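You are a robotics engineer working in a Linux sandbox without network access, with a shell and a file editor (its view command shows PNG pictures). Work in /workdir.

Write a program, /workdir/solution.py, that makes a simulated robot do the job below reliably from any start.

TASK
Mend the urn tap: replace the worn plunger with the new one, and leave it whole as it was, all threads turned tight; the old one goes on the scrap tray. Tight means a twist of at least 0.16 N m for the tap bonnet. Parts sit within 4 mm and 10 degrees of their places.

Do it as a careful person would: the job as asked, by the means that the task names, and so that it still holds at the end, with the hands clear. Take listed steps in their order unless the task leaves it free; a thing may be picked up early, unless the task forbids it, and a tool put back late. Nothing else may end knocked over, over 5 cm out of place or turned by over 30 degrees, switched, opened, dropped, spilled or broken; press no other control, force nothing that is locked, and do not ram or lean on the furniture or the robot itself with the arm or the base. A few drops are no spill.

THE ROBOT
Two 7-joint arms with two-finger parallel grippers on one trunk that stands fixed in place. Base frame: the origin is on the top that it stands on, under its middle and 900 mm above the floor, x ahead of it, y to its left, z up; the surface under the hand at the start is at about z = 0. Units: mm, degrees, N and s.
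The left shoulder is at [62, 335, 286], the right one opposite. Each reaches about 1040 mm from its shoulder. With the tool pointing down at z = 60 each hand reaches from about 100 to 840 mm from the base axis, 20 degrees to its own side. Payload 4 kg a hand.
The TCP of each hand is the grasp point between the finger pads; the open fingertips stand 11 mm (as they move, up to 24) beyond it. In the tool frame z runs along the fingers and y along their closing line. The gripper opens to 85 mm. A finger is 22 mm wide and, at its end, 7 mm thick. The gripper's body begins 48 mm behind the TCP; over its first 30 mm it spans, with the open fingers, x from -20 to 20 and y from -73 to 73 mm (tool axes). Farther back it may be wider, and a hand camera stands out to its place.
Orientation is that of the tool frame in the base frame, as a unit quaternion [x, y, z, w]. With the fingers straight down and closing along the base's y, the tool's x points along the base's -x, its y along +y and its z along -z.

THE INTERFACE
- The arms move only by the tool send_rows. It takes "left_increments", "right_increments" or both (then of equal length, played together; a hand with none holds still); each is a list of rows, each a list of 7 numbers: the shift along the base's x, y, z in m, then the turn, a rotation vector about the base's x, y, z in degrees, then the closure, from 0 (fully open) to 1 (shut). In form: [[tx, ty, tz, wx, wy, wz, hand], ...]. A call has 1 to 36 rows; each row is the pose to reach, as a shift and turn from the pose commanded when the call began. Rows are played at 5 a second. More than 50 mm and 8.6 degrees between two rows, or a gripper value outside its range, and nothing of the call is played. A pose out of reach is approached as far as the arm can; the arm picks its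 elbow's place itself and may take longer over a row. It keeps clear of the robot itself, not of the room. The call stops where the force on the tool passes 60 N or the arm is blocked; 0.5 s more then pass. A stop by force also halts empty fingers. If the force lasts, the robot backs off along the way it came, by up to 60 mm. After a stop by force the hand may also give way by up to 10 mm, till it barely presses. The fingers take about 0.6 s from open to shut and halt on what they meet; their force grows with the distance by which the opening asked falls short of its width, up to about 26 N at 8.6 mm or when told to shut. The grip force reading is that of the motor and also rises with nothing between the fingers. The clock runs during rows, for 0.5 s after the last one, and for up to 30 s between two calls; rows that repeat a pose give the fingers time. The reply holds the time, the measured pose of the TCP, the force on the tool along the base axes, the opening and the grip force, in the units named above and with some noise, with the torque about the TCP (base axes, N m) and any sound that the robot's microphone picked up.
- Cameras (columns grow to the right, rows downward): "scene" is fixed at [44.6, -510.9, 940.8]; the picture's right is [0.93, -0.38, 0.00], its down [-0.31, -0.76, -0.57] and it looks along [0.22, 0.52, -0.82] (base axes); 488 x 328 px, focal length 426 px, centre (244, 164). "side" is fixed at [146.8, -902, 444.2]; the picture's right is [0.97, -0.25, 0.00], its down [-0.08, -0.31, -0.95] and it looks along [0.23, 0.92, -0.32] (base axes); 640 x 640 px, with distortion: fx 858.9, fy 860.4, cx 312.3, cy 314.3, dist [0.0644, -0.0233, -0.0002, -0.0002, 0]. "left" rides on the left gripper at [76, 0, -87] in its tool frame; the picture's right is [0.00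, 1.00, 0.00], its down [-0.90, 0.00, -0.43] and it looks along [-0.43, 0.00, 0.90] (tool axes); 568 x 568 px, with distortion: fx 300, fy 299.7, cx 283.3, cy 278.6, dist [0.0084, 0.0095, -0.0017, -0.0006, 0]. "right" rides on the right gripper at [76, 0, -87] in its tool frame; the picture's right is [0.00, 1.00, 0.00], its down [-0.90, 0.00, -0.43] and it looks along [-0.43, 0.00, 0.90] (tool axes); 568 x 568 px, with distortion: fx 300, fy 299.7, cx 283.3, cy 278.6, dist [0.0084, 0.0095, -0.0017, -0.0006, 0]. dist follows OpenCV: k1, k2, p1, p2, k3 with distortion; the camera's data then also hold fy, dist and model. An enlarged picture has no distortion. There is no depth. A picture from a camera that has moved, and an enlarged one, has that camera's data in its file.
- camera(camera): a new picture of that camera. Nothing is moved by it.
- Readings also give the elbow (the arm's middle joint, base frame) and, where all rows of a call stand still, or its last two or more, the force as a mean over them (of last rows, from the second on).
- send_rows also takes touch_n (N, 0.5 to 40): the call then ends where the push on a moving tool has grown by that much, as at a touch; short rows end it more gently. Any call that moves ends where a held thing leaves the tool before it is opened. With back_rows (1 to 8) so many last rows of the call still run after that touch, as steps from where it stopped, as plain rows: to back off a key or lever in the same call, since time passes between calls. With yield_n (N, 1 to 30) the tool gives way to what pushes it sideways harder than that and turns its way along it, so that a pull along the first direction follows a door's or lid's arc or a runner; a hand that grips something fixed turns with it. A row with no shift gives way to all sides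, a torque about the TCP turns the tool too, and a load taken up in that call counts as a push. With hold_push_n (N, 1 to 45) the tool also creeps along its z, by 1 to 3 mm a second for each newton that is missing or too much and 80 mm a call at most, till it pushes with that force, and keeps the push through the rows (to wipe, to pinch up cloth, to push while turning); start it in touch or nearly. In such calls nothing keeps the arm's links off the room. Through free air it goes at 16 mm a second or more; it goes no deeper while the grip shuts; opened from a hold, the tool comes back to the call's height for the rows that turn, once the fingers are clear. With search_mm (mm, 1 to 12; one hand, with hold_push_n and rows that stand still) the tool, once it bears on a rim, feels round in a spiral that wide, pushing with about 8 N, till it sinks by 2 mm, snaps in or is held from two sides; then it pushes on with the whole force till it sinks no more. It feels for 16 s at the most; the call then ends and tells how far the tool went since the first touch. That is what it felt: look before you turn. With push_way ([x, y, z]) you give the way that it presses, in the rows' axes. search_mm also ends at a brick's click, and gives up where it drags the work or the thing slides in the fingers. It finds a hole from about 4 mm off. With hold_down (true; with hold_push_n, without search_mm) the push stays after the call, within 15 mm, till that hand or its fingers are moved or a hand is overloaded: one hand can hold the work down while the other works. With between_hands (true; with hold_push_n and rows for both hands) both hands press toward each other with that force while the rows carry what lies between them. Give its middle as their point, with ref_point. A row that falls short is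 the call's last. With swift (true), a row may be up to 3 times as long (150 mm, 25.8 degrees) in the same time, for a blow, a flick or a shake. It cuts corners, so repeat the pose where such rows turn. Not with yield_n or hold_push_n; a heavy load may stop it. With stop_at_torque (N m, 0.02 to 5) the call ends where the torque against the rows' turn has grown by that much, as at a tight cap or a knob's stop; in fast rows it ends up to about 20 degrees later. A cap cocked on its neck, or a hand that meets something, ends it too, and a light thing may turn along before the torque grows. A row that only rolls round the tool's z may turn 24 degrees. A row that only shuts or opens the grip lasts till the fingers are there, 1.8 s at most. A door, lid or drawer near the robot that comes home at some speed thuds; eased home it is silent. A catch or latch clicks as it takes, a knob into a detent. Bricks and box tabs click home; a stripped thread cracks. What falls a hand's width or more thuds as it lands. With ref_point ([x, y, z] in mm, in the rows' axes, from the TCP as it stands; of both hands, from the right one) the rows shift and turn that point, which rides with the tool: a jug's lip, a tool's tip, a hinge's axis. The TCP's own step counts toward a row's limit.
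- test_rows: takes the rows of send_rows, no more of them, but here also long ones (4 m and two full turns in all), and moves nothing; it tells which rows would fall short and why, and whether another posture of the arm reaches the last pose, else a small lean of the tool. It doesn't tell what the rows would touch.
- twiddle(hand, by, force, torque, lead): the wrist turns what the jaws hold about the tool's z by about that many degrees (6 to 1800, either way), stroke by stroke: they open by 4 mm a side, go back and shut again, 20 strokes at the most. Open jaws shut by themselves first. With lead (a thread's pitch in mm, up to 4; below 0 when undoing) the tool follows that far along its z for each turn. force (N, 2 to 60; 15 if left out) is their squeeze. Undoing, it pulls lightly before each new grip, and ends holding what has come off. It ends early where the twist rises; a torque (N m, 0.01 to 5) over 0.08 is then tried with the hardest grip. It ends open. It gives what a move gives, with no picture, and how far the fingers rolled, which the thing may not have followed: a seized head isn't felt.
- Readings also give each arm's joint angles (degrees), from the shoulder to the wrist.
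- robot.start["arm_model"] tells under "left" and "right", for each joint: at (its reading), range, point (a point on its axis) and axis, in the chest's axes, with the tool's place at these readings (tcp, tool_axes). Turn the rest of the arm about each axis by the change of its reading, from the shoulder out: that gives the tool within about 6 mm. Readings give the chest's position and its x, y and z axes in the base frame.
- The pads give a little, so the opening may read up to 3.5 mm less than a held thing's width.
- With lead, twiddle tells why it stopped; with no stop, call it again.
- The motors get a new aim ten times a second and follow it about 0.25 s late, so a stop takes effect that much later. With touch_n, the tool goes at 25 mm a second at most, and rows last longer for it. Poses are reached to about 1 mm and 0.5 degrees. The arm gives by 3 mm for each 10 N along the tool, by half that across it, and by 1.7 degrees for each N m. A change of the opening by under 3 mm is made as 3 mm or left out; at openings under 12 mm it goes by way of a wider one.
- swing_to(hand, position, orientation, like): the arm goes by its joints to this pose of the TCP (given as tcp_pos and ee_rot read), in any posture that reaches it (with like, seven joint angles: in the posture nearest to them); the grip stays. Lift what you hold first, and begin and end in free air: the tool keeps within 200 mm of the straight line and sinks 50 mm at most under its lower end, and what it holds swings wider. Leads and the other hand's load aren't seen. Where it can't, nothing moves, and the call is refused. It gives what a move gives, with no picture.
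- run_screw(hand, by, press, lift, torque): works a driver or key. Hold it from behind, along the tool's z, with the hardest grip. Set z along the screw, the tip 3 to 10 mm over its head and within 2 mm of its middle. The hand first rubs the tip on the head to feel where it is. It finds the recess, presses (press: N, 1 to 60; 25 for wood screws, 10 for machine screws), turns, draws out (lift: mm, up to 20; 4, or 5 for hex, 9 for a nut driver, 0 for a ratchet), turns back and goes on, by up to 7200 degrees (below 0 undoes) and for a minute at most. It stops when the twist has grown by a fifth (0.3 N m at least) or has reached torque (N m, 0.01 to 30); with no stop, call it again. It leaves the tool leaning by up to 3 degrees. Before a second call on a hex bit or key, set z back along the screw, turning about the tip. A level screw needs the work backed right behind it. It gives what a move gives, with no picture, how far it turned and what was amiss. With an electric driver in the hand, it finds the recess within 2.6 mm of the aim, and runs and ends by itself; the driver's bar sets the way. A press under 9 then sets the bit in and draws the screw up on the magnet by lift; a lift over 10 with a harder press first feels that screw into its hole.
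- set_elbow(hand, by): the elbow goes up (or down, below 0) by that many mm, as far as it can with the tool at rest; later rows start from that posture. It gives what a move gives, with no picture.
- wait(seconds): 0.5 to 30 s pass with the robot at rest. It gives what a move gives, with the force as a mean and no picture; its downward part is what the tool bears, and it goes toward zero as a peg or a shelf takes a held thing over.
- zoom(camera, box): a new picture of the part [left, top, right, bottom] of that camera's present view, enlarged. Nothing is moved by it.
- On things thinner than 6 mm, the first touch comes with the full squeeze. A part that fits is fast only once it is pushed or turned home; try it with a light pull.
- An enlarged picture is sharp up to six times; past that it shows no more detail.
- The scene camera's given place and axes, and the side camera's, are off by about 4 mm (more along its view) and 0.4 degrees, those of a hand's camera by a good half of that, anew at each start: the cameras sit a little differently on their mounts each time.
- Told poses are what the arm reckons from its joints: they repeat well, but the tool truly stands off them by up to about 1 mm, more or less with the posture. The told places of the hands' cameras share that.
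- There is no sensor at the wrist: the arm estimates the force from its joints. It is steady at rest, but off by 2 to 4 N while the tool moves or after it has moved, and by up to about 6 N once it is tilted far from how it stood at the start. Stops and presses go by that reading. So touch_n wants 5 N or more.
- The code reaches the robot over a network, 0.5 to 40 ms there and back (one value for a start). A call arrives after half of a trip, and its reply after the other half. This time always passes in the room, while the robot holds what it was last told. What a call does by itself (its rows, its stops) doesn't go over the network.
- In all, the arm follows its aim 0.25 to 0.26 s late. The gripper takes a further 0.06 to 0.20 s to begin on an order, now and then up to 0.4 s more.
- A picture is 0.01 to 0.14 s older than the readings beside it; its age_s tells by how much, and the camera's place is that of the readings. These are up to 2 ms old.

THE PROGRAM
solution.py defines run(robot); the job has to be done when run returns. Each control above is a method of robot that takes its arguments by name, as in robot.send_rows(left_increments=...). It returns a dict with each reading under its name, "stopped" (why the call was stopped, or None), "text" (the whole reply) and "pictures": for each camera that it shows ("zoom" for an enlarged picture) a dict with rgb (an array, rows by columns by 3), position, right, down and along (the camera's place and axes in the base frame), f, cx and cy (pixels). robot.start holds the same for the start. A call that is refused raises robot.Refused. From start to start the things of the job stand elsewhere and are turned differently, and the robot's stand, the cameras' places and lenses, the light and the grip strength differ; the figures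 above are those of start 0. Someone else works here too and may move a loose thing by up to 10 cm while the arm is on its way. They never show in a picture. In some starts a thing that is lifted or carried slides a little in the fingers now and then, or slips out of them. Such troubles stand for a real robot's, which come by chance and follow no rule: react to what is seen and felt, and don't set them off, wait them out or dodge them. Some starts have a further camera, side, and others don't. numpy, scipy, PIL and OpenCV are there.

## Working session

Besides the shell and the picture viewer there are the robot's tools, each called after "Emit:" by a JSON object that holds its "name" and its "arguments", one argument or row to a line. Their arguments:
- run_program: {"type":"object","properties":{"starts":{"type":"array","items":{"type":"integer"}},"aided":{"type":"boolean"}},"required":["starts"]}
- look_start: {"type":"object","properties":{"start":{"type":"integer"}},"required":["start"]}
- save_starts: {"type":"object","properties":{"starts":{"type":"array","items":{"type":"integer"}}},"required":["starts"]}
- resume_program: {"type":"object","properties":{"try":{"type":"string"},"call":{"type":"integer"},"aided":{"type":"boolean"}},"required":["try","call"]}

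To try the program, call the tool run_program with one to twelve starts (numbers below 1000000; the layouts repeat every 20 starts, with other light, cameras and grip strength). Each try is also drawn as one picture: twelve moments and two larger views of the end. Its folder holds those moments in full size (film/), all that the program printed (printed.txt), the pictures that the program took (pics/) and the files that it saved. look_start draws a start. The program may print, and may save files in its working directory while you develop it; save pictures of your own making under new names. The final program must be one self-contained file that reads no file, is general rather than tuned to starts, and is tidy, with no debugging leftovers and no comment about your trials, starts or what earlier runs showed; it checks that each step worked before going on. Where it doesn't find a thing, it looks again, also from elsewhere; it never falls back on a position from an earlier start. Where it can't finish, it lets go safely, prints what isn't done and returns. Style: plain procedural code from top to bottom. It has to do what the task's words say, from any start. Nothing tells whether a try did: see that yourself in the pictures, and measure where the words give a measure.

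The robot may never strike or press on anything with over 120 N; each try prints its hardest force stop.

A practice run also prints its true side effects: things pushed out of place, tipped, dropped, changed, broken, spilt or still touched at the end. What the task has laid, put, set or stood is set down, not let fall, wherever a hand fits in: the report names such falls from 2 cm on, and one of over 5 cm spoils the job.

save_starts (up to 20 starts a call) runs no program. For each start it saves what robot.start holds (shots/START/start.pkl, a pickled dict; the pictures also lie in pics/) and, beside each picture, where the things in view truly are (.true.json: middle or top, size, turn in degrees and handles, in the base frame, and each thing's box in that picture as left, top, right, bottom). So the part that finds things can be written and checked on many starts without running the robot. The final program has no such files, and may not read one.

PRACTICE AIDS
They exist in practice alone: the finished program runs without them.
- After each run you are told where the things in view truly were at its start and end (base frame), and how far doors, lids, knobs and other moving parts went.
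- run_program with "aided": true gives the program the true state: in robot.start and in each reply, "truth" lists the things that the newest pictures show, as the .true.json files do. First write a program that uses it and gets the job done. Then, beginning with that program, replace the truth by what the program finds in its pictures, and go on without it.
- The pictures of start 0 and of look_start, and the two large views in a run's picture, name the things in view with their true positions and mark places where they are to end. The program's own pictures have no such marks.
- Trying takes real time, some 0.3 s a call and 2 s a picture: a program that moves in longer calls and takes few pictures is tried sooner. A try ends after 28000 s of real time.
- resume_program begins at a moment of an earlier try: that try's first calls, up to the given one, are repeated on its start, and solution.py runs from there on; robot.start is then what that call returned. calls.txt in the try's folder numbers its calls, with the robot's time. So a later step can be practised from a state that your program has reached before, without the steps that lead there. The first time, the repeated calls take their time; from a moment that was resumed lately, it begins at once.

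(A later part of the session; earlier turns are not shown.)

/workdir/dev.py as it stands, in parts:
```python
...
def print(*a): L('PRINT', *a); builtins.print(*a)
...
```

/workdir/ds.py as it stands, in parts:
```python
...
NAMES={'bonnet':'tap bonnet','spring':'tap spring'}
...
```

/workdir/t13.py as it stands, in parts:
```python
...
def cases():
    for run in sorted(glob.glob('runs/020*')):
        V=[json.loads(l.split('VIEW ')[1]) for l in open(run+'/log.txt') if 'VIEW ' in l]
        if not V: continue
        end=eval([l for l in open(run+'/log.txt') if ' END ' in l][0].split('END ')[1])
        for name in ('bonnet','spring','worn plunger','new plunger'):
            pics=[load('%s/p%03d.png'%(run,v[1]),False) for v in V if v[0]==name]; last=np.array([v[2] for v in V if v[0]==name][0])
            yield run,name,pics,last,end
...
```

```bash
cd /workdir && sed -n 420,1090p core.py
```

```text
def clear_arms(robot):
    """Brings both arms from wherever they are into a plain posture at their sides, the outer one first."""
    for hand in sorted(SIDE, key=lambda hand: -SIDE[hand] * robot.start[hand + '_tcp_pos'][1]):
        state.hand, side = hand, SIDE[hand]
        start, tool = tool_pose()
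        play(robot, line(at_height(start, max(start[2], 380)), tool, 35))
        play(robot, line(np.array([360, side * max(side * start[1], 250), 400]), tool, 35))
        note(robot.swing_to(hand=hand, position=[340, side * 400, 380], orientation=[1, 0, 0, 0],
                            like=[-13 * side, 0, 0, 100, 0, 80, 13 * side]))
        if hand == 'right':
            park(robot)
    state.hand = 'left'


# Choosing grips and spots

def pose_for(hold, foot, axis, heading):
    """The tool's pose, about toward the heading, that brings a part held in this way to a place."""
    way = facing(heading) @ hold[1]
    across = np.cross(way, axis)
    tool = turn(unit(across) * math.degrees(math.atan2(np.linalg.norm(across), way @ axis))) @ facing(heading)
    return foot - tool @ hold[0], tool


def obstacles(name):
    """Upright cylinders (x, y, radius, top) around everything but the named part."""
    tap, axes = state.places['neck'][0], turn(state.bracket * UP)
    found = ROBOT_FIXTURES + [(*(tap + axes @ (x, y, 0))[:2], radius, top) for x, y, radius, top in TAP_FIXTURES]
    for other, (foot, axis) in state.places.items():
        for _, radius, low, high in SHAPES[other].tubes if other != name else ():
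            for point in foot + np.linspace(low, high, 4)[:, None] * axis:
                found.append((*point[:2], radius, point[2] + radius * (1 - abs(axis[2]))))
    for corners, height in state.trays.values():
        for first, second in zip(corners, np.roll(corners, 1, 0)):
            found += [(*point[:2], 3, height) for point in np.linspace(first, second, 20)]
    return np.array(found)


def hand_points(opening):
    """Points on the outside of the fingers, the gripper, its camera and the wrist, in the tool's frame."""
    half, tip = opening / 2, fingertip(opening)
    rings = [(11, half, tip), (11, half + 8, tip), (11, half + 14, 0), (20, half + 30, -15), (20, half + 32, -48),
             (38, 0, -50), (30, 45, -80), (35, 35, -130), (35, 35, -200), (40, 40, -300)]
    points = [(sx * x, sy * y, z) for x, y, z in rings for sx in (-1, 0, 1) for sy in (-1, 1)]
    return np.array(points + [(x, y, z) for x, z in ((60, -78), (98, -65), (105, -110)) for y in (-24, 0, 24)])


def opening_for(name, axis):
    return SHAPES[name].width + (20 if upright(axis) else 13)


def strain(hand, pose, opening, around):
    """How awkward a pose and the way down to it are: under 10 is fine, over 100 is out of reach or collides."""
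    position, tool = pose
    wrist = position - 309.5 * tool[:, 2]
    spans = [np.linalg.norm(wrist + rise * UP - shoulder(hand)) for rise in (0, max(0, 215 - position[2]))]
    twist = abs(wrap(heading_of(tool) - bearing(hand, wrist)))
    points = position + hand_points(opening) @ tool.T
    beside = apart(points[:, None], around) - around[:, 2]
    room = np.maximum(beside, points[:, 2:] - around[:, 3]).min()
    short = max(0, 280 - min(spans), max(spans) - 700)
    over_clutter = (apart(points[points[:, 2] < 300, None], state.clutter) < 25).any()
    return (short / 10 + 100 * (short > 25) + (twist / 90) ** 2 + 100 * (twist > 150)
            + max(0, 15 - room) / 2 + 100 * (room < -4) + 30 * over_clutter)


def doubt():
    """A chance addition to a strain, which grows with each mishap so that another way gets its turn."""
    return 4 * state.mishaps * state.chance.random()


def best_pose(hand, name, hold, foot, axis, headings=range(0, 360, 15)):
    """The least awkward pose that has a part at a place, and its strain."""
    if not upright(axis):
        headings = [azimuth(axis) + (0 if hold[1][0] > 0 else 180)]
    poses, around = [pose_for(hold, foot, axis, heading) for heading in headings], obstacles(name)
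    strains = [strain(hand, pose, opening_for(name, axis), around) + doubt() for pose in poses]
    return poses[int(np.argmin(strains))], min(strains)


def lean_of(hold):
    return math.degrees(math.atan2(hold[1][0], -hold[1][2]))


def upright_hold(name, lean):
    axis = direction(0, lean - 90)
    return -SHAPES[name].grip * axis, axis


def lying_hold(name, lean, waist):
    """A hold on a lying part, with the fingers' lowest corner a little under its axis."""
    axis, up = direction(0, lean - 90), -np.sign(lean) * direction(0, lean)
    corner = np.array([-11 * np.sign(round(up[0], 3)), 0, fingertip(SHAPES[name].width)])
    return corner + 7 * up - waist * axis, axis


def free_spot(name):
    """A bare spot on the table near the tap, with room for the hand around it."""
    room = CELL * cv2.distanceTransform(state.bare.astype(np.uint8), cv2.DIST_L2, 5)
    for other in state.places:
        if other != name:
            room = np.minimum(room, apart(TABLE, middle_of(other)) - (75 if other == 'neck' else 45))
    for x, y, radius, _ in ROBOT_FIXTURES:
        room = np.minimum(room, apart(TABLE, np.array([x, y, 0])) - radius)
    room = np.minimum(room, 700 - apart(TABLE, shoulder(state.hand)))
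    merit = np.minimum(room, 70) - 0.12 * apart(TABLE, state.places['neck'][0])
    if room.flat[merit.argmax()] < 25:
        raise Mishap('there is no free spot for the %s' % name)
    return TABLE.reshape(-1, 3)[merit.argmax()]


def next_stop(name, goal, hold):
    """Where a part held in this way goes next: one that was lying is first stood up on the table."""
    return 'table' if goal == 'tap' and abs(lean_of(hold)) > 32 else goal


def spot_for(name, stop):
    if stop == 'tap':
        return at_height(state.places['neck'][0], SHAPES[name].seat)
    if stop == 'scrap tray':
        return at_height(state.trays['scrap'][0].mean(0), TRAY_FLOOR)
    return free_spot(name)


def best_place(hand, name, hold, spot):
    """How a part is put on a spot, and the strain: upright if the hold allows, else lying ready to be stood up."""
    shape = SHAPES[name]
    if abs(lean_of(hold)) < 65:
        return (spot, UP), best_pose(hand, name, hold, spot, UP)[1]
    places = [(spot + shape.radius * UP - shape.length / 2 * way, way) for way in map(direction, range(0, 360, 20))]
    later = lying_hold(name, STANDING_UP, shape.waists[0])
    strains = [best_pose(hand, name, hold, *place)[1]
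               + (0 if spot[2] else min(best_pose(other, name, later, *place)[1] for other in SIDE) + 15)
               for place in places]
    return places[int(np.argmin(strains))], min(strains)


def choose_grip(name, goal):
    """The hand and the hold that suit both where a part is and where it is to go."""
    if upright(state.places[name][1]):
        holds = [(upright_hold(name, lean), abs(lean) / 6) for lean in (0, -12, 12, -24, 24)]
    else:
        holds = [(lying_hold(name, lean, waist), waist / 20)
                 for lean in (STANDING_UP, -90, 90) for waist in SHAPES[name].waists]
    options, spot = [], spot_for(name, next_stop(name, goal, holds[0][0]))
    for hand in SIDE:
        for hold, cost in holds:
            cost += best_pose(hand, name, hold, *state.places[name])[1] + best_place(hand, name, hold, spot)[1]
            options.append((cost + (hand != state.hand) + doubt(), hand, hold))
    cost, hand, hold = min(options, key=lambda option: option[0])
    if cost > 100 + 12 * state.mishaps:
        raise Mishap('no hand can get at the %s' % name)
    return hand, hold


# Finding things

def in_tap(name):
    foot = state.places[name][0]
    return foot[2] > 55 and apart(foot, state.places['neck'][0]) < 6


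def on_tray(tray, point):
    corners = state.trays[tray][0][:, :2].astype(np.float32)
    return cv2.pointPolygonTest(corners, point[:2].tolist(), False) > 0


def relocate(name, foot, axis):
    """Notes a thing's new place; what stands on the same axis has moved with it."""
    old = state.places[name][0]
    for other, place in state.places.items():
        if other != name and other != state.held and apart(place[0], old) < 5:
            state.places[other] = place[0] + at_height(foot - old, 0), place[1]
    state.places[name] = foot, axis


def sight(robot, name, reach=8, pic=None, depth=0.2):
    """Looks for a thing within reach of its last place and corrects that; False if it is not there."""
    shape, (foot, axis) = SHAPES[name], state.places[name]
    if pic is None:
        heights = [height for _, height in shape.rings]
        pic = look(robot, foot + (min(heights) + max(heights)) / 2 * axis,
                   shape.radius + reach + (0.5 - 0.3 * axis[2]) * shape.length)
    step = float(np.clip(reach / 30, 0.5, 1.5))
    shifts = grid(reach, step)
    scores = scan(pic, name, foot, axis, shifts, step)
    before = dict(state.places)
    relocate(name, foot + shifts[scores.argmax()], axis)
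    spread = [2, 2, depth, 0.1, 0.1, 0.1] if upright(axis) else [2, 2, 2, 4, 4, 4]
    foot, axis, share = fit(pic, name, *state.places[name], spread)
    if share + scores.max() < 1.0:
        state.places = before
        return False
    relocate(name, *((at_height(foot, before[name][0][2]), UP) if upright(axis) else (foot, axis)))
    return True


def sight_in_hand(robot):
    """Measures how the part sits in the fingers, as it may have slid."""
    name, (foot, axis) = state.held, state.places[state.held]
    pic = look(robot, middle_of(name), SHAPES[name].radius + 0.4 * SHAPES[name].length + 10)
    shifts = np.arange(-25, 25, 0.5)[:, None] * UP
    scores = scan(pic, name, foot, axis, shifts, 0.6) - 0.004 * abs(shifts[:, 2])
    spread = [0.3, 0.4, 2, 0.3, 1, 0.1] if abs(lean_of(state.hold)) < 32 else [1.5, 0.4, 2, 1, 4, 1]
    foot, axis, share = fit(pic, name, foot + shifts[scores.argmax()], axis, spread, pic['tool'])
    if share > 0.5:
        state.places[name] = foot, axis
        state.hold = (foot - pic['tcp']) @ pic['tool'], axis @ pic['tool']


def over_scrap_tray(robot, point):
    """Whether the tray's red floor shows all around a point."""
    pic, cells = look(robot), at_height(point, TRAY_FLOOR) + grid(32, 2)
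    cells = cells[in_view(pic, cells)]
    return is_red(sample(pic['rgb'], project(pic, cells))).sum() > 0.55 * len(cells) if len(cells) else False


def survey(robot, viewpoint):
    """Takes in the trays, the bare table and whatever else stands on it, from above."""
    travel(robot, np.array(viewpoint, float), facing(0))
    pic = look(robot)
    for tray, colour, height, area in (('scrap', is_red, 30, 130 * 140), ('spares', is_green, 18, 120 * 100)):
        for corners in patches(pic, colour, height / 2, 0.8 * area, 1.5 * area):
            state.trays[tray] = corners, height
    state.busy, seen = busy_cells(pic)
    state.bare = seen & ~state.busy
    return pic


def note_clutter():
    """Marks what was seen far from the things of the job as something of unknown height."""
    known = [middle_of(name) for name in state.places] + [corners.mean(0) for corners, _ in state.trays.values()]
    cells = TABLE[::10, ::10][cv2.blur(state.busy.astype(np.float32), (10, 10))[::10, ::10] > 0.15]
    state.clutter = cells[apart(cells[:, None], np.array(known)).min(1) > 135]


def find_things(robot):
    """Finds the tap by its bonnet's red lever, the scrap tray, and the new plunger on the spares tray."""
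    state.places = {}
    for viewpoint in VIEWPOINTS:
        pic = survey(robot, viewpoint)
        levers = [corners.mean(0) for corners in patches(pic, is_red, 168, 80, 1200)]
        for lever in sorted(levers, key=np.linalg.norm):
            if 'bonnet' not in state.places:
                state.places['bonnet'] = at_height(lever, SHAPES['bonnet'].seat), UP
                if not sight(robot, 'bonnet', 15, depth=4):
                    del state.places['bonnet']
        if 'spares' in state.trays and 'holder' not in state.places:
            middle = at_height(state.trays['spares'][0].mean(0), TRAY_FLOOR)
            state.places['holder'] = state.places['new plunger'] = middle, UP
            if not sight(robot, 'new plunger', 40, depth=4):
                del state.places['holder'], state.places['new plunger']
        if {'bonnet', 'scrap', 'spares'} <= {*state.places, *state.trays} and 'holder' in state.places:
            break
    if not {'bonnet', 'scrap'} <= {*state.places, *state.trays}:
        raise Mishap('the tap or the scrap tray is not to be seen')
    for name, height in (('neck', 0), ('worn plunger', PLUNGER.seat), ('spring', SHAPES['spring'].seat)):
        state.places[name] = at_height(state.places['bonnet'][0], height), UP
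    if 'new plunger' not in state.places:
        search(robot, 'new plunger', state.trays['spares'][0].mean(0) if 'spares' in state.trays else middle_of('neck'))
    note_clutter()


def guesses(pic, name, centre):
    """Where around a point a part shows best in one picture, standing or lying: (score, middle, axis, line of sight)."""
    shape, shifts = SHAPES[name], grid(115, 2.5)
    resting = [(shape.length / 2, UP), (shape.seat + shape.length / 2, UP)]
    resting += [(shape.radius, direction(heading)) for heading in range(0, 360, 12)]
    others = np.array([middle_of(other) for other in state.places if other != name and other not in ('neck', 'holder')
                       and not in_tap(other)] + [np.zeros(3)])
    allowed = apart(centre + shifts[:, None], others).min(1) > 20
    found = []
    for height, axis in resting:
        middle = at_height(centre, height)
        scores = scan(pic, name, middle - shape.length / 2 * axis, axis, shifts, 1.5, alone=True) * allowed
        middle = middle + shifts[scores.argmax()]
        found.append((scores.max(), middle, axis, pic['position'] - middle))
    return found


def cross_check(pics, name, middle, axis, sight_line):
    """Works out a guess's height and slope from several pictures; gives a score and the place."""
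    half = SHAPES[name].length / 2
    shifts = (np.arange(-4, 35, 2)[:, None, None] * sight_line / sight_line[2] + grid(6, 1.5)).reshape(-1, 3)
    axes = [UP] if upright(axis) else [direction(azimuth(axis) + swing, pitch)
                                      for swing in (-10, -5, 0, 5, 10) for pitch in range(-8, 41, 8)]
    found = []
    for way in axes:
        scores = [scan(pic, name, middle - half * way, way, shifts, 1.0, alone=True) for pic in pics]
        scores = np.sort(scores, 0)[-2:].mean(0)
        found.append((scores.max(), middle + shifts[scores.argmax()] - half * way, way))
    return max(found, key=lambda option: option[0])


def search(robot, name, last):
    """Looks for a part from several viewpoints, first around its last place and then farther off."""
    best = (0, None, None)
    centres = [centre for centre in at_height(last, 0) + grid(200, 200) if 30 < centre[0] < 650 and abs(centre[1]) < 520]
    for centre in sorted(centres, key=lambda centre: apart(centre, last)):
        pics = []
        for viewpoint in VIEWPOINTS:
< truncated lines 302-333 >
...         raise Mishap('the bonnet is not where it was')
        rim = fit(pic, 'bonnet', *state.places['bonnet'], [4, 4, 8, 0.01, 0.01, 0.01])[0] + 52 * UP
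        views.append((pic, (rim - pic['position']) @ pic['tool']))

    def misfit(values):
        rim = at_height(values, SHAPES['bonnet'].seat + 52)
        errors = [((rim - pic['position']) @ pic['tool'] - values[2:5] - turn(values[5:]) @ seen) / 0.2 for pic, seen in views]
        return np.concatenate(errors + [values[2:5] / 3, values[5:] / 0.2])

    result = least_squares(misfit, np.r_[foot[:2], np.zeros(6)])
    if abs(result.fun).max() > 8:
        raise Mishap('the views of the bonnet disagree')
    shift, tilt = state.mounts[hand]
    state.mounts[hand] = shift + result.x[2:5], tilt + result.x[5:]
    relocate('bonnet', at_height(result.x, SHAPES['bonnet'].seat), UP)


def read_lever(robot):
    """Measures from straight above how the bonnet's lever heads; of its two ends, the one nearer to the last heading counts."""
    top, tool = state.places['bonnet'][0] + SHAPES['bonnet'].length * UP, facing(-90 * SIDE[state.hand])
    travel(robot, at_height(top - tool @ CAMERA_AT, max(200, top[2] + 50)), tool)
    pic, offsets = look(robot, top, 25), grid(14, 0.2)
    red = offsets[is_red(sample(pic['rgb'], project(pic, top + offsets))), :2]
    if not 100 < len(red) * 0.2 ** 2 < 180:
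        raise Mishap('the bonnet is not where it was')
    (xx, xy), (_, yy) = np.cov(red.T)
    state.lever += wrap(math.degrees(math.atan2(2 * xy, xx - yy)) / 2 - state.lever, 180)


def find_bracket(robot):
    """The tap's bracket stands square to the lever, on the side where its brass nut shows."""
    pic, yellow = look(robot), {}
    for heading in (state.lever - 90, state.lever + 90):
        nut = at_height(state.places['neck'][0], 85) + 65 * direction(heading)
        colours = sample(pic['log'], project(pic, nut + grid(8, 1)))
        yellow[heading] = np.percentile(colours[:, 1] - colours[:, 2], 90)
    state.bracket = max(yellow, key=yellow.get)


def get_ready(robot):
    """Finds the things, calibrates both hand cameras and notes how the tap stands."""
    for _ in range(3):
        try:
            find_things(robot)
            for hand in ('right', 'left'):
                take_over(robot, hand)
                calibrate(robot)
            read_lever(robot)
            state.lever_home = state.lever
            find_bracket(robot)
            return
        except Mishap as mishap:
            print('Looking again:', mishap)
    raise Unfinished('the things of the job were not made out')


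# Handling the parts

def middle_heading():
    """The heading over the tap from which the wrist can turn about as far either way."""
    return bearing(state.hand, state.places['neck'][0]) / 2


def roll(robot, by, pitch=0.0, step=15):
    """Turns the tool about the tap's axis, following a thread of that pitch."""
    centre, (position, tool) = state.places['neck'][0], tool_pose()
    angles = np.linspace(0, by, math.ceil(abs(by) / step) + 1)[1:]
    if not play(robot, [(centre + turn(angle * UP) @ (position - centre) + angle / 360 * pitch * UP, turn(angle * UP) @ tool)
                        for angle in angles]):
        raise Mishap('the hand was stopped while it turned')


def grip(robot, name):
    opening = state.opening
    set_fingers(robot, 0)
    if abs(reading('finger_gap') - SHAPES[name].width) > 4:
        set_fingers(robot, opening)
        raise Mishap('the fingers did not close on the %s' % name)
    (foot, axis), (position, tool) = state.places[name], tool_pose()
    state.held, state.hold = name, ((foot - position) @ tool * [1, 0, 1], unit(axis @ tool * [1, 0, 1]))


def release(robot):
    name, state.held = state.held, None
    set_fingers(robot, SHAPES[name].width + 17)


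def turn_back(robot, heading, height):
    """Lets go of the bonnet, which now sits at that height, and turns the fingers around it to the heading."""
    release(robot)
    roll(robot, heading - middle_heading() - wrap(heading_of(tool_pose()[1]) - middle_heading()), step=22)
    state.places['bonnet'] = at_height(state.places['neck'][0], height), UP
    move(robot, *pose_for(upright_hold('bonnet', 0), *state.places['bonnet'], heading))


def unscrew(robot):
    """Turns the bonnet off its thread, stroke by stroke, till it follows a light pull."""
    height = state.places['bonnet'][0][2]
    for _ in range(12):
        roll(robot, STROKE, THREAD_PITCH)
        height += STROKE / 360 * THREAD_PITCH
        if height > THREAD_TOP + 0.3:
            position = tool_pose()[0]
            if not feel(robot, position + 9 * UP, 9, step=1.5):
                return
            move(robot, position)
        turn_back(robot, middle_heading() - STROKE / 2, min(height, THREAD_TOP))
        grip(robot, 'bonnet')
    raise Mishap('the bonnet does not come off its thread')


def screw_down(robot):
    """Turns the bonnet most of the way down its thread, and then tightens it by torque."""
    height, left = THREAD_TOP, THREAD_LENGTH - 60
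    by, step = min(90, wrap(heading_of(tool_pose()[1]) - middle_heading()) + 120), 7.5
    while True:
        roll(robot, -by, THREAD_PITCH, step)
        height, left = height - by / 360 * THREAD_PITCH, left - by
        turn_back(robot, middle_heading() + (STROKE / 2 if left > 1 else 30), height)
        if left <= 1:
            break
        grip(robot, 'bonnet')
        by, step = min(STROKE, left), 15
    for _ in range(3):
        reply = note(robot.twiddle(hand=state.hand, by=240, force=30, lead=THREAD_PITCH, torque=TIGHTENING_TORQUE))
        if 'torque asked for' in (reply['stopped'] or ''):
            state.places['bonnet'] = at_height(state.places['neck'][0], SHAPES['bonnet'].seat), UP
            return
    raise Mishap('the bonnet did not come tight')


def press_home(robot):
    """Presses on the new plunger's stem with the shut fingertips till it sits on its seat."""
    name = 'new plunger'
    hover(robot, name, tool_pose())
    set_fingers(robot, 0)
    home = at_height(state.places[name][0], PLUNGER.seat + PLUNGER.length + fingertip(0))
    move(robot, at_height(home, tool_pose()[0][2] - 10), facing(heading_of(tool_pose()[1])))
    touched = feel(robot, home - 22 * UP, 32, step=2)
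    proud = tool_pose()[0][2] - home[2]
    state.places[name] = at_height(state.places['neck'][0], PLUNGER.seat + max(proud, 0)), UP
    move(robot, tool_pose()[0] + 10 * UP)
    set_fingers(robot, PLUNGER.width + 20)
    if not touched or abs(proud) > 2.5:
        raise Mishap('the new plunger does not go home in the tap')
    state.places[name] = at_height(state.places['neck'][0], PLUNGER.seat), UP


def hover(robot, name, pose):
    """Brings the open fingers over a part, where the camera has it in view."""
    top = max(foot[2] + SHAPES[other].length * max(axis[2], 0) + SHAPES[other].radius * (1 - axis[2])
              for other, (foot, axis) in state.places.items() if apart(foot, state.places[name][0]) < 6)
    travel(robot, at_height(pose[0], top + 45), pose[1])


def pick(robot, name, goal):
    """Looks closely at a part, grips it and lifts it clear."""
    standing, screwed = upright(state.places[name][1]), name == 'bonnet' and in_tap(name)
    hand, hold = ('left', upright_hold(name, 0)) if screwed else choose_grip(name, goal)
    take_over(robot, hand)
    state.opening, headings = opening_for(name, state.places[name][1]), range(0, 360, 15)
    if name == 'bonnet' and standing:
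        read_lever(robot)
        if screwed:
            headings = [middle_heading() - STROKE / 2]
        elif goal == 'tap':
            headings = middle_heading() + state.lever - state.lever_home + np.arange(-90, 91, 15)
    pose = best_pose(hand, name, hold, *state.places[name], headings)[0]
    hover(robot, name, pose)
    if not sight(robot, 'neck' if name == 'spring' and in_tap(name) else name):
        raise Mishap('the %s is not where it was' % name)
    position, tool = best_pose(hand, name, hold, *state.places[name], [heading_of(pose[1])])[0]
    move(robot, at_height(position, tool_pose()[0][2] - 10), tool)
    if not feel(robot, position, 9, step=5 if standing else 3):
        move(robot, position, tool)
    elif standing or tool_pose()[0][2] - position[2] > 4:
        raise Mishap('the fingers met something over the %s' % name)
    else:
        move(robot, tool_pose()[0] + 2 * UP)
    grip(robot, name)
    if screwed:
        unscrew(robot)
    move(robot, tool_pose()[0] + 25 * UP, step=6)


def set_down(robot, stop):
    """Lowers the held part on to the scrap tray or a free spot till it is felt to rest there, and lets go."""
    name = state.held
    foot, axis = best_place(state.hand, name, state.hold, spot_for(name, stop))[0]
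    position, tool = best_pose(state.hand, name, state.hold, foot, axis)[0]
    travel(robot, position + 55 * UP, tool)
    sight_in_hand(robot)
    if stop == 'scrap tray' and not over_scrap_tray(robot, middle_of(name)):
        raise Mishap('the scrap tray is not where it was')
    position, tool = pose_for(state.hold, foot, axis, heading_of(tool))
    move(robot, position + 35 * UP, tool)
    touched = feel(robot, position - 8 * UP, 7)
    if abs(state.places[name][0][2] - foot[2]) > 3:
        sight_in_hand(robot)
    if not touched or abs(state.places[name][0][2] - foot[2]) > 6:
        raise Mishap('the %s found no footing' % name)
    state.places[name] = at_height(state.places[name][0], foot[2]), axis
    release(robot)


def put_in_tap(robot):
    """Lines the held part up with the tap and lowers it into it, or on to its thread."""
    name, stem_top = state.held, PLUNGER.seat + PLUNGER.length
    guide, mouth, lowest, highest, force = {
        'new plunger': ('neck', 100, PLUNGER.seat - 4, 88, 30),
        'spring': ('new plunger', stem_top, SHAPES['spring'].seat - 8, SHAPES['spring'].seat + 3.5, 8),
        'bonnet': ('neck', stem_top, THREAD_TOP - 8, THREAD_TOP + 3.5, 8)}[name]
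    heading = heading_of(best_pose(state.hand, name, state.hold, spot_for(name, 'tap'), UP)[0][1])
    if name == 'bonnet':
        heading = heading_of(tool_pose()[1]) + state.lever_home - state.lever
    for nudge in NUDGES:
        aside = (SHAPES[name].radius + 12) * direction(heading)
        travel(robot, *pose_for(state.hold, at_height(state.places['neck'][0] - aside, mouth + 20), UP, heading))
        if not sight(robot, guide):
            raise Mishap('the tap is not where it was')
        sight_in_hand(robot)
        position, tool = pose_for(state.hold, at_height(state.places['neck'][0], mouth + 12) + nudge, UP, heading)
        move(robot, position, tool)
        touched = feel(robot, position + (lowest - mouth - 12) * UP, force, step=3)
        sight_in_hand(robot)
        height = state.places[name][0][2]
        if height < highest and (touched or name == 'new plunger'):
            state.places[name] = at_height(state.places['neck'][0], height), UP
            return
        move(robot, position + 8 * UP, step=6)
    raise Mishap('the %s does not go into its place in the tap' % name)


def carry(robot, name, goal):
    """Takes a part to its goal, or a stage nearer to it; True if it is then there."""
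    if not state.held:
        pick(robot, name, goal)
    stop = next_stop(name, goal, state.hold)
    if stop != 'tap':
        set_down(robot, stop)
        return stop == goal and (goal == 'scrap tray' or upright(state.places[name][1]))
    put_in_tap(robot)
    if name == 'bonnet':
        screw_down(robot)
    elif name == 'spring':
        state.places[name] = spot_for(name, 'tap'), UP
        release(robot)
    else:
        release(robot)
        press_home(robot)
    return True


def confirm(robot, name, pose):
    """Looks from over a pose whether a part has stayed where it was let go of."""
    before = dict(state.places)
    hover(robot, name, pose)
    if not sight(robot, name) or apart(state.places[name][0], before[name][0]) > 4.5 and in_tap(name):
        raise Mishap('the %s has not stayed in its place' % name)
    if in_tap(name):
        state.places = before


def recover(robot, name):
    """Frees the hand after a mishap, and looks where the part, the trays and the tap now are."""
    if state.held == 'bonnet' and in_tap(name) and state.places[name][0][2] < THREAD_TOP + 3:
        release(robot)
    if not state.held:
        set_fingers(robot, SHAPES[name].width + 20)
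    move(robot, at_height(tool_pose()[0], max(tool_pose()[0][2], cruise_height())), step=10)
    if not state.held:
        state.opening = 0
        search(robot, name, middle_of(name))
    for viewpoint in VIEWPOINTS[::-1]:
        survey(robot, viewpoint)
    if not in_tap('bonnet') or state.held == 'bonnet':
        sight(robot, 'neck', 110)


def bring(robot, name, goal):
    """Takes a part to the tap, the scrap tray or a free spot on the table, and sees that it has stayed there."""
    state.mishaps, lost = 0, False
    for _ in range(14):
        try:
            if lost:
                recover(robot, name)
            lost, there = False, carry(robot, name, goal)
            confirm(robot, name, tool_pose())
            if there and goal == 'scrap tray' and not over_scrap_tray(robot, middle_of(name)):
                raise Mishap('the %s is not on the scrap tray' % name)
            if there:
                return
        except (Mishap, robot.Refused) as mishap:
            print('Trying again:', mishap)
            state.mishaps, lost = state.mishaps + 1, True
    raise Unfinished('the %s could not be brought to the %s' % (name, goal))


def withdraw(robot):
    """Sets down what the hand still holds, and takes the hand clear."""
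    try:
        if state.held and not in_tap(state.held):
            set_down(robot, 'table')
    except (Mishap, robot.Refused) as mishap:
        print('Letting go here:', mishap)
    try:
        if state.held:
            feel(robot, at_height(tool_pose()[0], 10), 7)
            release(robot)
        park(robot)
    except (Mishap, robot.Refused) as mishap:
        print('The hand stays where it is:', mishap)


def run(robot):
    vars(state).update(
        readings=dict(robot.start), hand='left', opening=85, held=None, hold=None,
        bias={hand: np.zeros(3) for hand in SIDE}, mounts={hand: (np.zeros(3), np.zeros(3)) for hand in SIDE},
        places={}, trays={}, bare=None, busy=None, clutter=None, lever=0, lever_home=0, bracket=0,
        mishaps=0, chance=np.random.default_rng(0))
    steps = [('bonnet', 'table'), ('spring', 'table'), ('worn plunger', 'scrap tray'),
             ('new plunger', 'tap'), ('spring', 'tap'), ('bonnet', 'tap')]
    try:
        clear_arms(robot)
        get_ready(robot)
        while steps:
            bring(robot, *steps[0])
            steps.pop(0)
    except (Unfinished, Mishap, robot.Refused) as reason:
        print('Stopped, as %s. Not done: %s.' % (reason, ', '.join('%s to the %s' % step for step in steps)))
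    withdraw(robot)
```

```bash
cd /workdir && sed -n 712,756p core.py; echo ------; cat dev.py; echo ------; cat dev_slip.py; echo -----; cat t13.py; cat mk.sh
```

```text
def search(robot, name, last):
    """Looks for a part from several viewpoints, first around its last place and then farther off."""
    best = (0, None, None)
    centres = [centre for centre in at_height(last, 0) + grid(200, 200) if 30 < centre[0] < 650 and abs(centre[1]) < 520]
    for centre in sorted(centres, key=lambda centre: apart(centre, last)):
        pics = []
        for viewpoint in VIEWPOINTS:
            travel(robot, np.array(viewpoint, float), facing(0))
            pics.append(look(robot, centre + 40 * UP, 150))
        checked = []
        for _, middle, axis, sight_line in sorted(sum((guesses(pic, name, centre) for pic in pics), []), key=lambda guess: -guess[0]):
            if len(checked) < 8 and all(apart(middle, other) > 15 or axis @ way < 0.8 for other, way in checked):
                checked.append((middle, axis))
                best = max(best, cross_check(pics, name, middle, axis, sight_line), key=lambda option: option[0])
        if best[0] > 0.5:
            break
    score, foot, axis = best
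    if score < 0.3:
        raise Mishap('the %s is not to be found' % name)
    if upright(axis):
        on_a_tray = any(on_tray(tray, foot) for tray in state.trays)
        floor = min((TRAY_FLOOR * on_a_tray, TAP_PLATE, SHAPES[name].seat), key=lambda height: abs(height - foot[2]))
        foot = at_height(foot, floor if abs(floor - foot[2]) < 4.5 else foot[2])
        if foot[2] > 55:
            relocate('neck', at_height(foot, 0), UP)
        elif name == 'new plunger' and 'spares' in state.trays and on_tray('spares', foot):
            state.places['holder'] = foot, UP
    state.places[name] = foot, axis


def calibrate(robot):
    """Works out how the hand's camera really sits, from views of the bonnet from several sides."""
    hand, views = state.hand, []
    for twist, height in ((0, 280), (-85, 228), (0, 228), (85, 228)):
        foot = state.places['bonnet'][0]
        travel(robot, at_height(foot, height), facing(middle_heading() + twist))
        pic = look(robot, foot + 50 * UP, 48)
        if not sight(robot, 'bonnet', 12, pic, depth=6):
            raise Mishap('the bonnet is not where it was')
        rim = fit(pic, 'bonnet', *state.places['bonnet'], [4, 4, 8, 0.01, 0.01, 0.01])[0] + 52 * UP
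        views.append((pic, (rim - pic['position']) @ pic['tool']))

    def misfit(values):
------


# ---------------- dev harness ----------------
import builtins, json, traceback, time as _time, functools
np.set_printoptions(suppress=True, linewidth=220, precision=2)
_log = open('log.txt', 'w')
D = {'n': 0, 'truth': {}, 't': 0, 'calls': 0}
TN = {'bonnet': 'tap bonnet', 'spring': 'tap spring'}
def L(*a): builtins.print('%3d %5.1f' % (D['calls'], D['t']), *a, file=_log, flush=True)
class Spy:
    def __init__(s, robot): s._r = robot; s.start = robot.start; s.Refused = robot.Refused
    def __getattr__(s, name):
        def call(**kw):
            kw = INJECT(s, name, kw) or kw
            r = getattr(s._r, name)(**kw); D['calls'] += 1
            D['t'] = r.get('time', D['t']); D['last_truth'] = r.get('truth')
            for t in r.get('truth', []): D['truth'][t['name']] = t
            h = state.hand
            if r.get('stopped') or name == 'twiddle' or 'sound' in r:
                L('   stop', name, r[h+'_tcp_pos'], 'F', r[h+'_contact_force'], 'g', r[h+'_finger_gap'], (r['stopped'] or '')[:130], r.get('sound', ''), r.get('fingers rolled', ''))
            return r
        return call
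def INJECT(spy, name, kw): return None
def terr(name, foot):
    t = D['truth'].get(TN.get(name, name))
    if not t: return ''
    return 'true-est %s tilt %s yaw %s' % ((np.array(t['centre'])-foot-state.places.get(name, (0, UP))[1]*SHAPES[name].length/2).round(1), t['tilt'], t['yaw'])
def _wrap(fname, after):
    f = globals()[fname]
    def g(*a, **k):
        r = f(*a, **k); after(r, *a, **k); return r
    globals()[fname] = g
def _look(pic, *a, **k):
    D['n'] += 1; pic['n'] = D['n']
    raw = D['raw']
    d = {k: (v.tolist() if hasattr(v, 'tolist') else v) for k, v in raw.items() if k != 'rgb'}
    d.update(hand=state.hand, gap=float(pic['gap']), mount=np.array(state.mounts[state.hand]).tolist(), truth=D.get('last_truth'), held=state.held,
             places={k: np.array(v).tolist() for k, v in state.places.items()})
    json.dump(d, open('p%03d.json' % D['n'], 'w')); cv2.imwrite('p%03d.png' % D['n'], pic['rgb'][:, :, ::-1])
_wrap('look', _look)
_wrap('prepare', lambda r, pic, *a: D.update(raw=pic))
_wrap('scan', lambda r, *a, **k: D.update(score=r.max()))
def _fit(r, pic, name, foot, axis, *a, **k):
    L('  fit p%03d' % pic['n'], name, r[0], 'axis', r[1][:2].round(3)*57.3, 'share %.2f scan %.2f' % (r[2], D.get('score', 0)), terr(name, r[0]))
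    im = pic['rgb'][:, :, ::-1].copy()
    for u, v in outline(pic, name, r[0], r[1])[1]: cv2.circle(im, (int(u*16), int(v*16)), 12, (255, 128, 0), -1, cv2.LINE_AA, 4)
    cv2.imwrite('o%03d.jpg' % pic['n'], im)
_wrap('fit', _fit)
_wrap('calibrate', lambda r, *a: L('calibrated', state.hand, *state.mounts[state.hand], state.places['bonnet'][0]))
_wrap('read_lever', lambda r, *a: L('lever', round(state.lever, 1), terr('bonnet', state.places['bonnet'][0])))
_wrap('choose_grip', lambda r, name, *a: L('choose', name, r[0], 'hold', r[1][0], round(lean_of(r[1]))))
_wrap('find_bracket', lambda r, *a: L('bracket', wrap(state.bracket), wrap(state.bracket-90-D['truth'].get('urn tap body', {}).get('yaw', 0)), 'clutter', len(state.clutter)))
_wrap('cross_check', lambda r, pics, name, *a: L('  cand p%03d' % pics[0]['n'], name, round(r[0], 2), (r[1]+r[2]*SHAPES[name].length/2).round(), round(azimuth(r[2])), round(math.degrees(math.acos(min(1, r[2][2]))))))
_wrap('search', lambda r, robot, name, *a: L('FOUND', name, *state.places[name], terr(name, state.places[name][0])))
_wrap('press_home', lambda r, *a: L('pressed'))
_wrap('survey', lambda r, *a: L('survey', {k: v[0].mean(0).round() for k, v in state.trays.items()}))
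_wrap('sight_in_hand', lambda r, *a: L('  hold', state.hold[0], round(lean_of(state.hold), 1)))
_wrap('pick', lambda r, robot, name, *a: L('picked', name, state.hand, 'hold', state.hold[0], 'gap', reading('finger_gap'), 'gripN', reading('gripper_force'), 'F', reading('contact_force'), 'j', reading('joint angles').round()))
_wrap('feel', lambda r, robot, p, force, **k: L('  feel', force, r, 'tcp', tool_pose()[0], 'miss', tool_pose()[0]-p, 'F', reading('contact_force'), state.places[state.held][0] if state.held else ''))
_wrap('play', lambda r, robot, poses, **k: L('     play', len(poses), (tool_pose()[0]-poses[-1][0]).round(2), turn_between(poses[-1][1], tool_pose()[1]).round(1), k, state.readings['text'][-400:] if 'search_mm' in k else '') if 'search_mm' in k else None)
_wrap('bring', lambda r, robot, name, goal: L('BROUGHT', name, goal))
_Mishap_init = Mishap.__init__
def _mi(s, *a): L('!! MISHAP', *a); _Mishap_init(s, *a)
Mishap.__init__ = _mi
def print(*a): L('PRINT', *a); builtins.print(*a)
_run = run
def run(robot):
    try: _run(Spy(robot))
    except Exception as e:
        L(traceback.format_exc()); builtins.print('EXC', repr(e)[:100])
        if POST:
            try: POST(Spy(robot))
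            except Exception as e: L(traceback.format_exc())
    L('END', {k: (v['centre'], v['yaw'], v['tilt']) for k, v in D['truth'].items() if 'plunger' in k or 'tap b' in k or 'spring' in k})

POST = None
------

# practice only: makes the fingers lose a part at a chance moment while it is lifted or carried
S = {'plan': None, 'count': 0}
def INJECT(spy, name, kw):
    if S['plan'] is None:
        S['rng'] = rng = np.random.default_rng(int(spy.start['pictures']['scene']['rgb'].sum() % 100003))
        S['plan'] = {int(k): int(rng.integers(0, 4)) for k in rng.choice(6, NSLIP, replace=False)}
        L('PLAN', S['plan'])
    step = D.get('brought', 0)
    if name == 'send_rows' and state.held and step in S['plan'] and S.get('lifted') and 'touch_n' not in kw:
        if S['plan'][step] > 0: S['plan'][step] -= 1; return
        del S['plan'][step]
        key = state.hand + '_increments'; rows = np.array(kw[key]); n = int(S['rng'].integers(1, len(rows) + 1))
        spy._r.send_rows(**{key: rows[:n].tolist()})
        spy._r.send_rows(**{key: [[0] * 6 + [1 - (SHAPES[state.held].width + 8) / 85]] * 5})
        L('SLIP', state.held)
        return {key: [[0] * 6 + [1]] * 2}
NSLIP = 2
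_wrap('pick', lambda *a: S.update(lifted=True))
_wrap('release', lambda *a: S.update(lifted=False))
_wrap('recover', lambda *a: S.update(lifted=False))
_wrap('bring', lambda *a: D.update(brought=D.get('brought', 0) + 1))
-----
from ds import *
import time,sys
def cases():
    for run in sorted(glob.glob('runs/020*')):
        V=[json.loads(l.split('VIEW ')[1]) for l in open(run+'/log.txt') if 'VIEW ' in l]
        if not V: continue
        end=eval([l for l in open(run+'/log.txt') if ' END ' in l][0].split('END ')[1])
        for name in ('bonnet','spring','worn plunger','new plunger'):
            pics=[load('%s/p%03d.png'%(run,v[1]),False) for v in V if v[0]==name]; last=np.array([v[2] for v in V if v[0]==name][0])
            yield run,name,pics,last,end
if __name__=='__main__':
    ims=[]
    for run,name,pics,last,end in cases():
        if run[-3:] in ('148','154'):
            c=np.array(end[NAMES.get(name,name)][0])
            for p in pics:
                im=p['rgb'][:,:,::-1].copy(); u,v=project(p,c); cv2.circle(im,(int(u),int(v)),60,(0,255,255),1); ims.append(im)
    sheet(ims,6,size=260)
#!/bin/bash
# no argument: the clean program; else the clean program with these dev files appended
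cat core.py "$@" > solution.py && python3 -m py_compile solution.py && wc -l core.py
```

```bash
cd /workdir && cat t11.py; cat dev_drop.py; ls runs/
```

```text
from ds import *
import time,sys
# offline: stage 1 on the tile + stage 2 with tile and close view
for run in sorted(glob.glob('runs/018*')):
    lines=open(run+'/log.txt').read().split('\n')
    n=int([l for l in lines if 'WHOLE' in l][0].split()[-1])
    tiles=[(np.array([x,y,0.]),load('%s/p%03d.png'%(run,n+1+i),False)) for i,(x,y) in enumerate((x,y) for x in (150,330) for y in (-270,-90,90,270))]
    T={t['name']:t for t in load('%s/p%03d.png'%(run,n),False)['truth']}
    for name in ('bonnet','spring','worn plunger','new plunger'):
        t=T.get(NAMES.get(name,name))
        if not t: continue
        c=np.array(t['centre']); centre,pic=min(tiles,key=lambda q:apart(q[0],c))
        if abs(centre-c)[:2].max()>110: continue
        state.places={'neck':(np.array([0,0,0.]),UP)}; state.held=None
        for o in ('bonnet','spring','worn plunger','new plunger'):
            if o!=name and NAMES.get(o,o) in T: state.places[o]=np.array(T[NAMES.get(o,o)]['centre'])-UP*SHAPES[o].length/2,UP
        t0=time.time(); g=sorted(guesses(pic,name,centre),key=lambda q:-q[0])
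        good=[q for q in g if apart(q[1],c)<15]; bad=[q for q in g if apart(q[1],c)>=15]
        print(run[-3:],name,t['tilt'],'good',[(round(q[0],2),round(azimuth(q[2])),int(q[1][2])) for q in good[:2]],'bad',[(round(q[0],2),q[1].round().astype(int).tolist()) for q in bad[:1]],'%.1fs'%(time.time()-t0))

def bring(robot, name, goal):
    if name == 'spring' and goal == 'tap': raise Unfinished('data')
    rng = D.setdefault('rng', np.random.default_rng(int(robot.start['pictures']['scene']['rgb'].sum() % 100003)))
    dest = spot_for(name, goal); src = state.places[name][0]
    pick(robot, name, goal)
    low = 'plunger' in name and rng.random() < 0.4
    if low:
        move(robot, tool_pose()[0] + rng.uniform(0, 40) * UP)
        release(robot)
    else:
        h = cruise_height()
        move(robot, at_height(tool_pose()[0], h))
        move(robot, at_height(src + rng.uniform(0.15, 0.9) * (dest - src), h), turn(rng.normal(0, 3, 3)) @ tool_pose()[1])
        release(robot)
    D.setdefault('drops', {})[name] = state.places[name][0]
    robot.wait(seconds=3); state.places[name] = np.array([800., 0, 0]), UP
    move(robot, at_height(tool_pose()[0], 250))
    if name == 'new plunger':
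        state.opening = 0
        for viewpoint in VIEWPOINTS:
            survey(robot, viewpoint); L('WHOLE', D['n'])
            for other, last in D['drops'].items():
                look(robot, at_height(last, 40), 150); L('VIEW', json.dumps([other, D['n'], last.tolist()]))
002_start0
003_start0
004_start0
005_start0
006_start0
007_start0
008_start0
009_start0
010_start0
011_start0
011_start1
011_start10
011_start11
011_start2
011_start3
011_start4
011_start5
011_start6
011_start7
011_start8
011_start9
012_start2
012_start5
013_start1
013_start10
013_start11
013_start12
013_start3
013_start4
013_start6
013_start7
013_start8
013_start9
014_start3
015_start3
016_start26
016_start28
017_start105
017_start109
017_start110
017_start111
017_start112
017_start113
017_start114
017_start115
017_start116
017_start117
017_start118
017_start119
018_start113
018_start121
018_start123
018_start124
018_start127
018_start136
019_start140
019_start142
019_start145
019_start148
019_start151
019_start154
019_start155
019_start159
020_start140
020_start142
020_start145
020_start148
020_start151
020_start154
020_start155
```

```bash
cd /workdir && cat ds.py && cat > t14.py <<'EOF'
from t13 import *
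for run,name,pics,last,end in cases():
    c,yaw,tilt=end[NAMES.get(name,name)]
    print(run[-3:],name,np.array(c),'yaw',yaw,'tilt',tilt,'last',last.round(),[p['rgb'].shape[:2] for p in pics],[round(p['f']) for p in pics])
EOF
python3 t14.py
```

```text
import json,glob,cv2,pickle,numpy as np
import core
from core import *
np.set_printoptions(suppress=True,linewidth=200,precision=2)
CAL=pickle.load(open('tmp/cal.pkl','rb'))
def load(f,cal=True):
    d=json.load(open(f.rsplit('.',1)[0]+'.json'))
    p={k:(np.array(v,float) if k in('position','right','down','along','dist','tcp') else v) for k,v in d.items()}
    p['rgb']=cv2.imread(f.rsplit('.',1)[0]+'.png')[:,:,::-1].copy(); p['file']=f
    v=CAL.get(f.rsplit('/',1)[0]) if cal and d['hand']=='left' else None
    state.mounts={d['hand']:(v[2:5],v[5:8]) if v is not None else tuple(np.array(d.get('mount',np.zeros((2,3)))))}
    return prepare(p,d['hand'],d['gap'])
NAMES={'bonnet':'tap bonnet','spring':'tap spring'}
def true(p,name):
    for t in p['truth'] or []:
        if t['name']==NAMES.get(name,name): return t
def tfoot(p,name):
    t=true(p,name); return np.array(t['centre'])-[0,0,SHAPES[name].length/2]
def draw(p,items,scale=1):
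    im=cv2.resize(p['rgb'][:,:,::-1],None,fx=scale,fy=scale,interpolation=cv2.INTER_CUBIC)
    for pts,col in items:
        for u,v in project(p,pts): cv2.circle(im,(int(((u+.5)*scale-.5)*16),int(((v+.5)*scale-.5)*16)),12,col,-1,cv2.LINE_AA,4)
    return im
def sheet(ims,cols,name='tmp/m.png',size=None):
    if size: ims=[cv2.resize(i,(size,size),interpolation=cv2.INTER_AREA) for i in ims]
    ims=list(ims)
    while len(ims)%cols: ims.append(np.zeros_like(ims[0]))
    cv2.imwrite(name,np.vstack([np.hstack(ims[i:i+cols]) for i in range(0,len(ims),cols)]))
RUNS=sorted(glob.glob('runs/012_*')+glob.glob('runs/013_*'))
142 bonnet [ 385. -116.   21.] yaw 152.0 tilt 90 last [224. -57. 162.] [(568, 568), (568, 568), (568, 568)] [888, 889, 898]
142 spring [313. -33.   9.] yaw -18.0 tilt 90 last [218. -57. 163.] [(568, 568), (568, 568), (568, 568)] [888, 898, 898]
142 worn plunger [ 139. -167.   10.] yaw 78.0 tilt 98 last [ 206. -147.  123.] [(568, 568), (568, 568), (568, 568)] [897, 908, 907]
142 new plunger [215.  34.  36.] yaw -64.0 tilt 0 last [214.  35. 124.] [(568, 568), (568, 568), (568, 568)] [888, 898, 908]
148 bonnet [ 383. -104.   21.] yaw -22.0 tilt 90 last [309. -63. 163.] [(568, 568), (568, 568), (568, 568)] [812, 825, 831]
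148 spring [ 165. -175.    9.] yaw -20.0 tilt 90 last [209. -87. 162.] [(568, 568), (568, 568), (568, 568)] [897, 908, 908]
148 worn plunger [261. -20. 128.] yaw -45.0 tilt 0 last [260. -19. 128.] [(568, 568), (568, 568), (568, 568)] [853, 863, 863]
148 new plunger [207.  40.  22.] yaw -119.0 tilt 120 last [243.  28. 126.] [(568, 568), (568, 568), (568, 568)] [870, 881, 881]
151 bonnet [210. 159.  20.] yaw -55.0 tilt 90 last [348. 221. 163.] [(568, 568), (568, 568), (568, 568)] [787, 791, 797]
151 spring [318. 171.  36.] yaw -142.0 tilt 0 last [316. 172. 163.] [(568, 568), (568, 568), (568, 568)] [808, 820, 826]
151 worn plunger [281. 127. 129.] yaw -138.0 tilt 1 last [280. 126.  93.] [(568, 568), (568, 568), (568, 568)] [838, 844, 848]
151 new plunger [284. 202.  21.] yaw -115.0 tilt 70 last [227. 240. 125.] [(568, 568), (568, 568), (568, 568)] [879, 889, 891]
154 bonnet [196.  50.  39.] yaw 21.0 tilt 91 last [183.  97. 163.] [(568, 568), (568, 568), (568, 568)] [916, 927, 927]
154 spring [286.  94.   9.] yaw -151.0 tilt 90 last [203.  80. 163.] [(568, 568), (568, 568), (568, 568)] [906, 908, 908]
154 worn plunger [73. 48. 10.] yaw 99.0 tilt 98 last [178.  68. 124.] [(568, 568), (568, 568), (568, 568)] [926, 926, 927]
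154 new plunger [218. 321.  40.] yaw -84.0 tilt 0 last [219. 320.  39.] [(568, 568), (568, 568), (568, 568)] [889, 898, 900]
```

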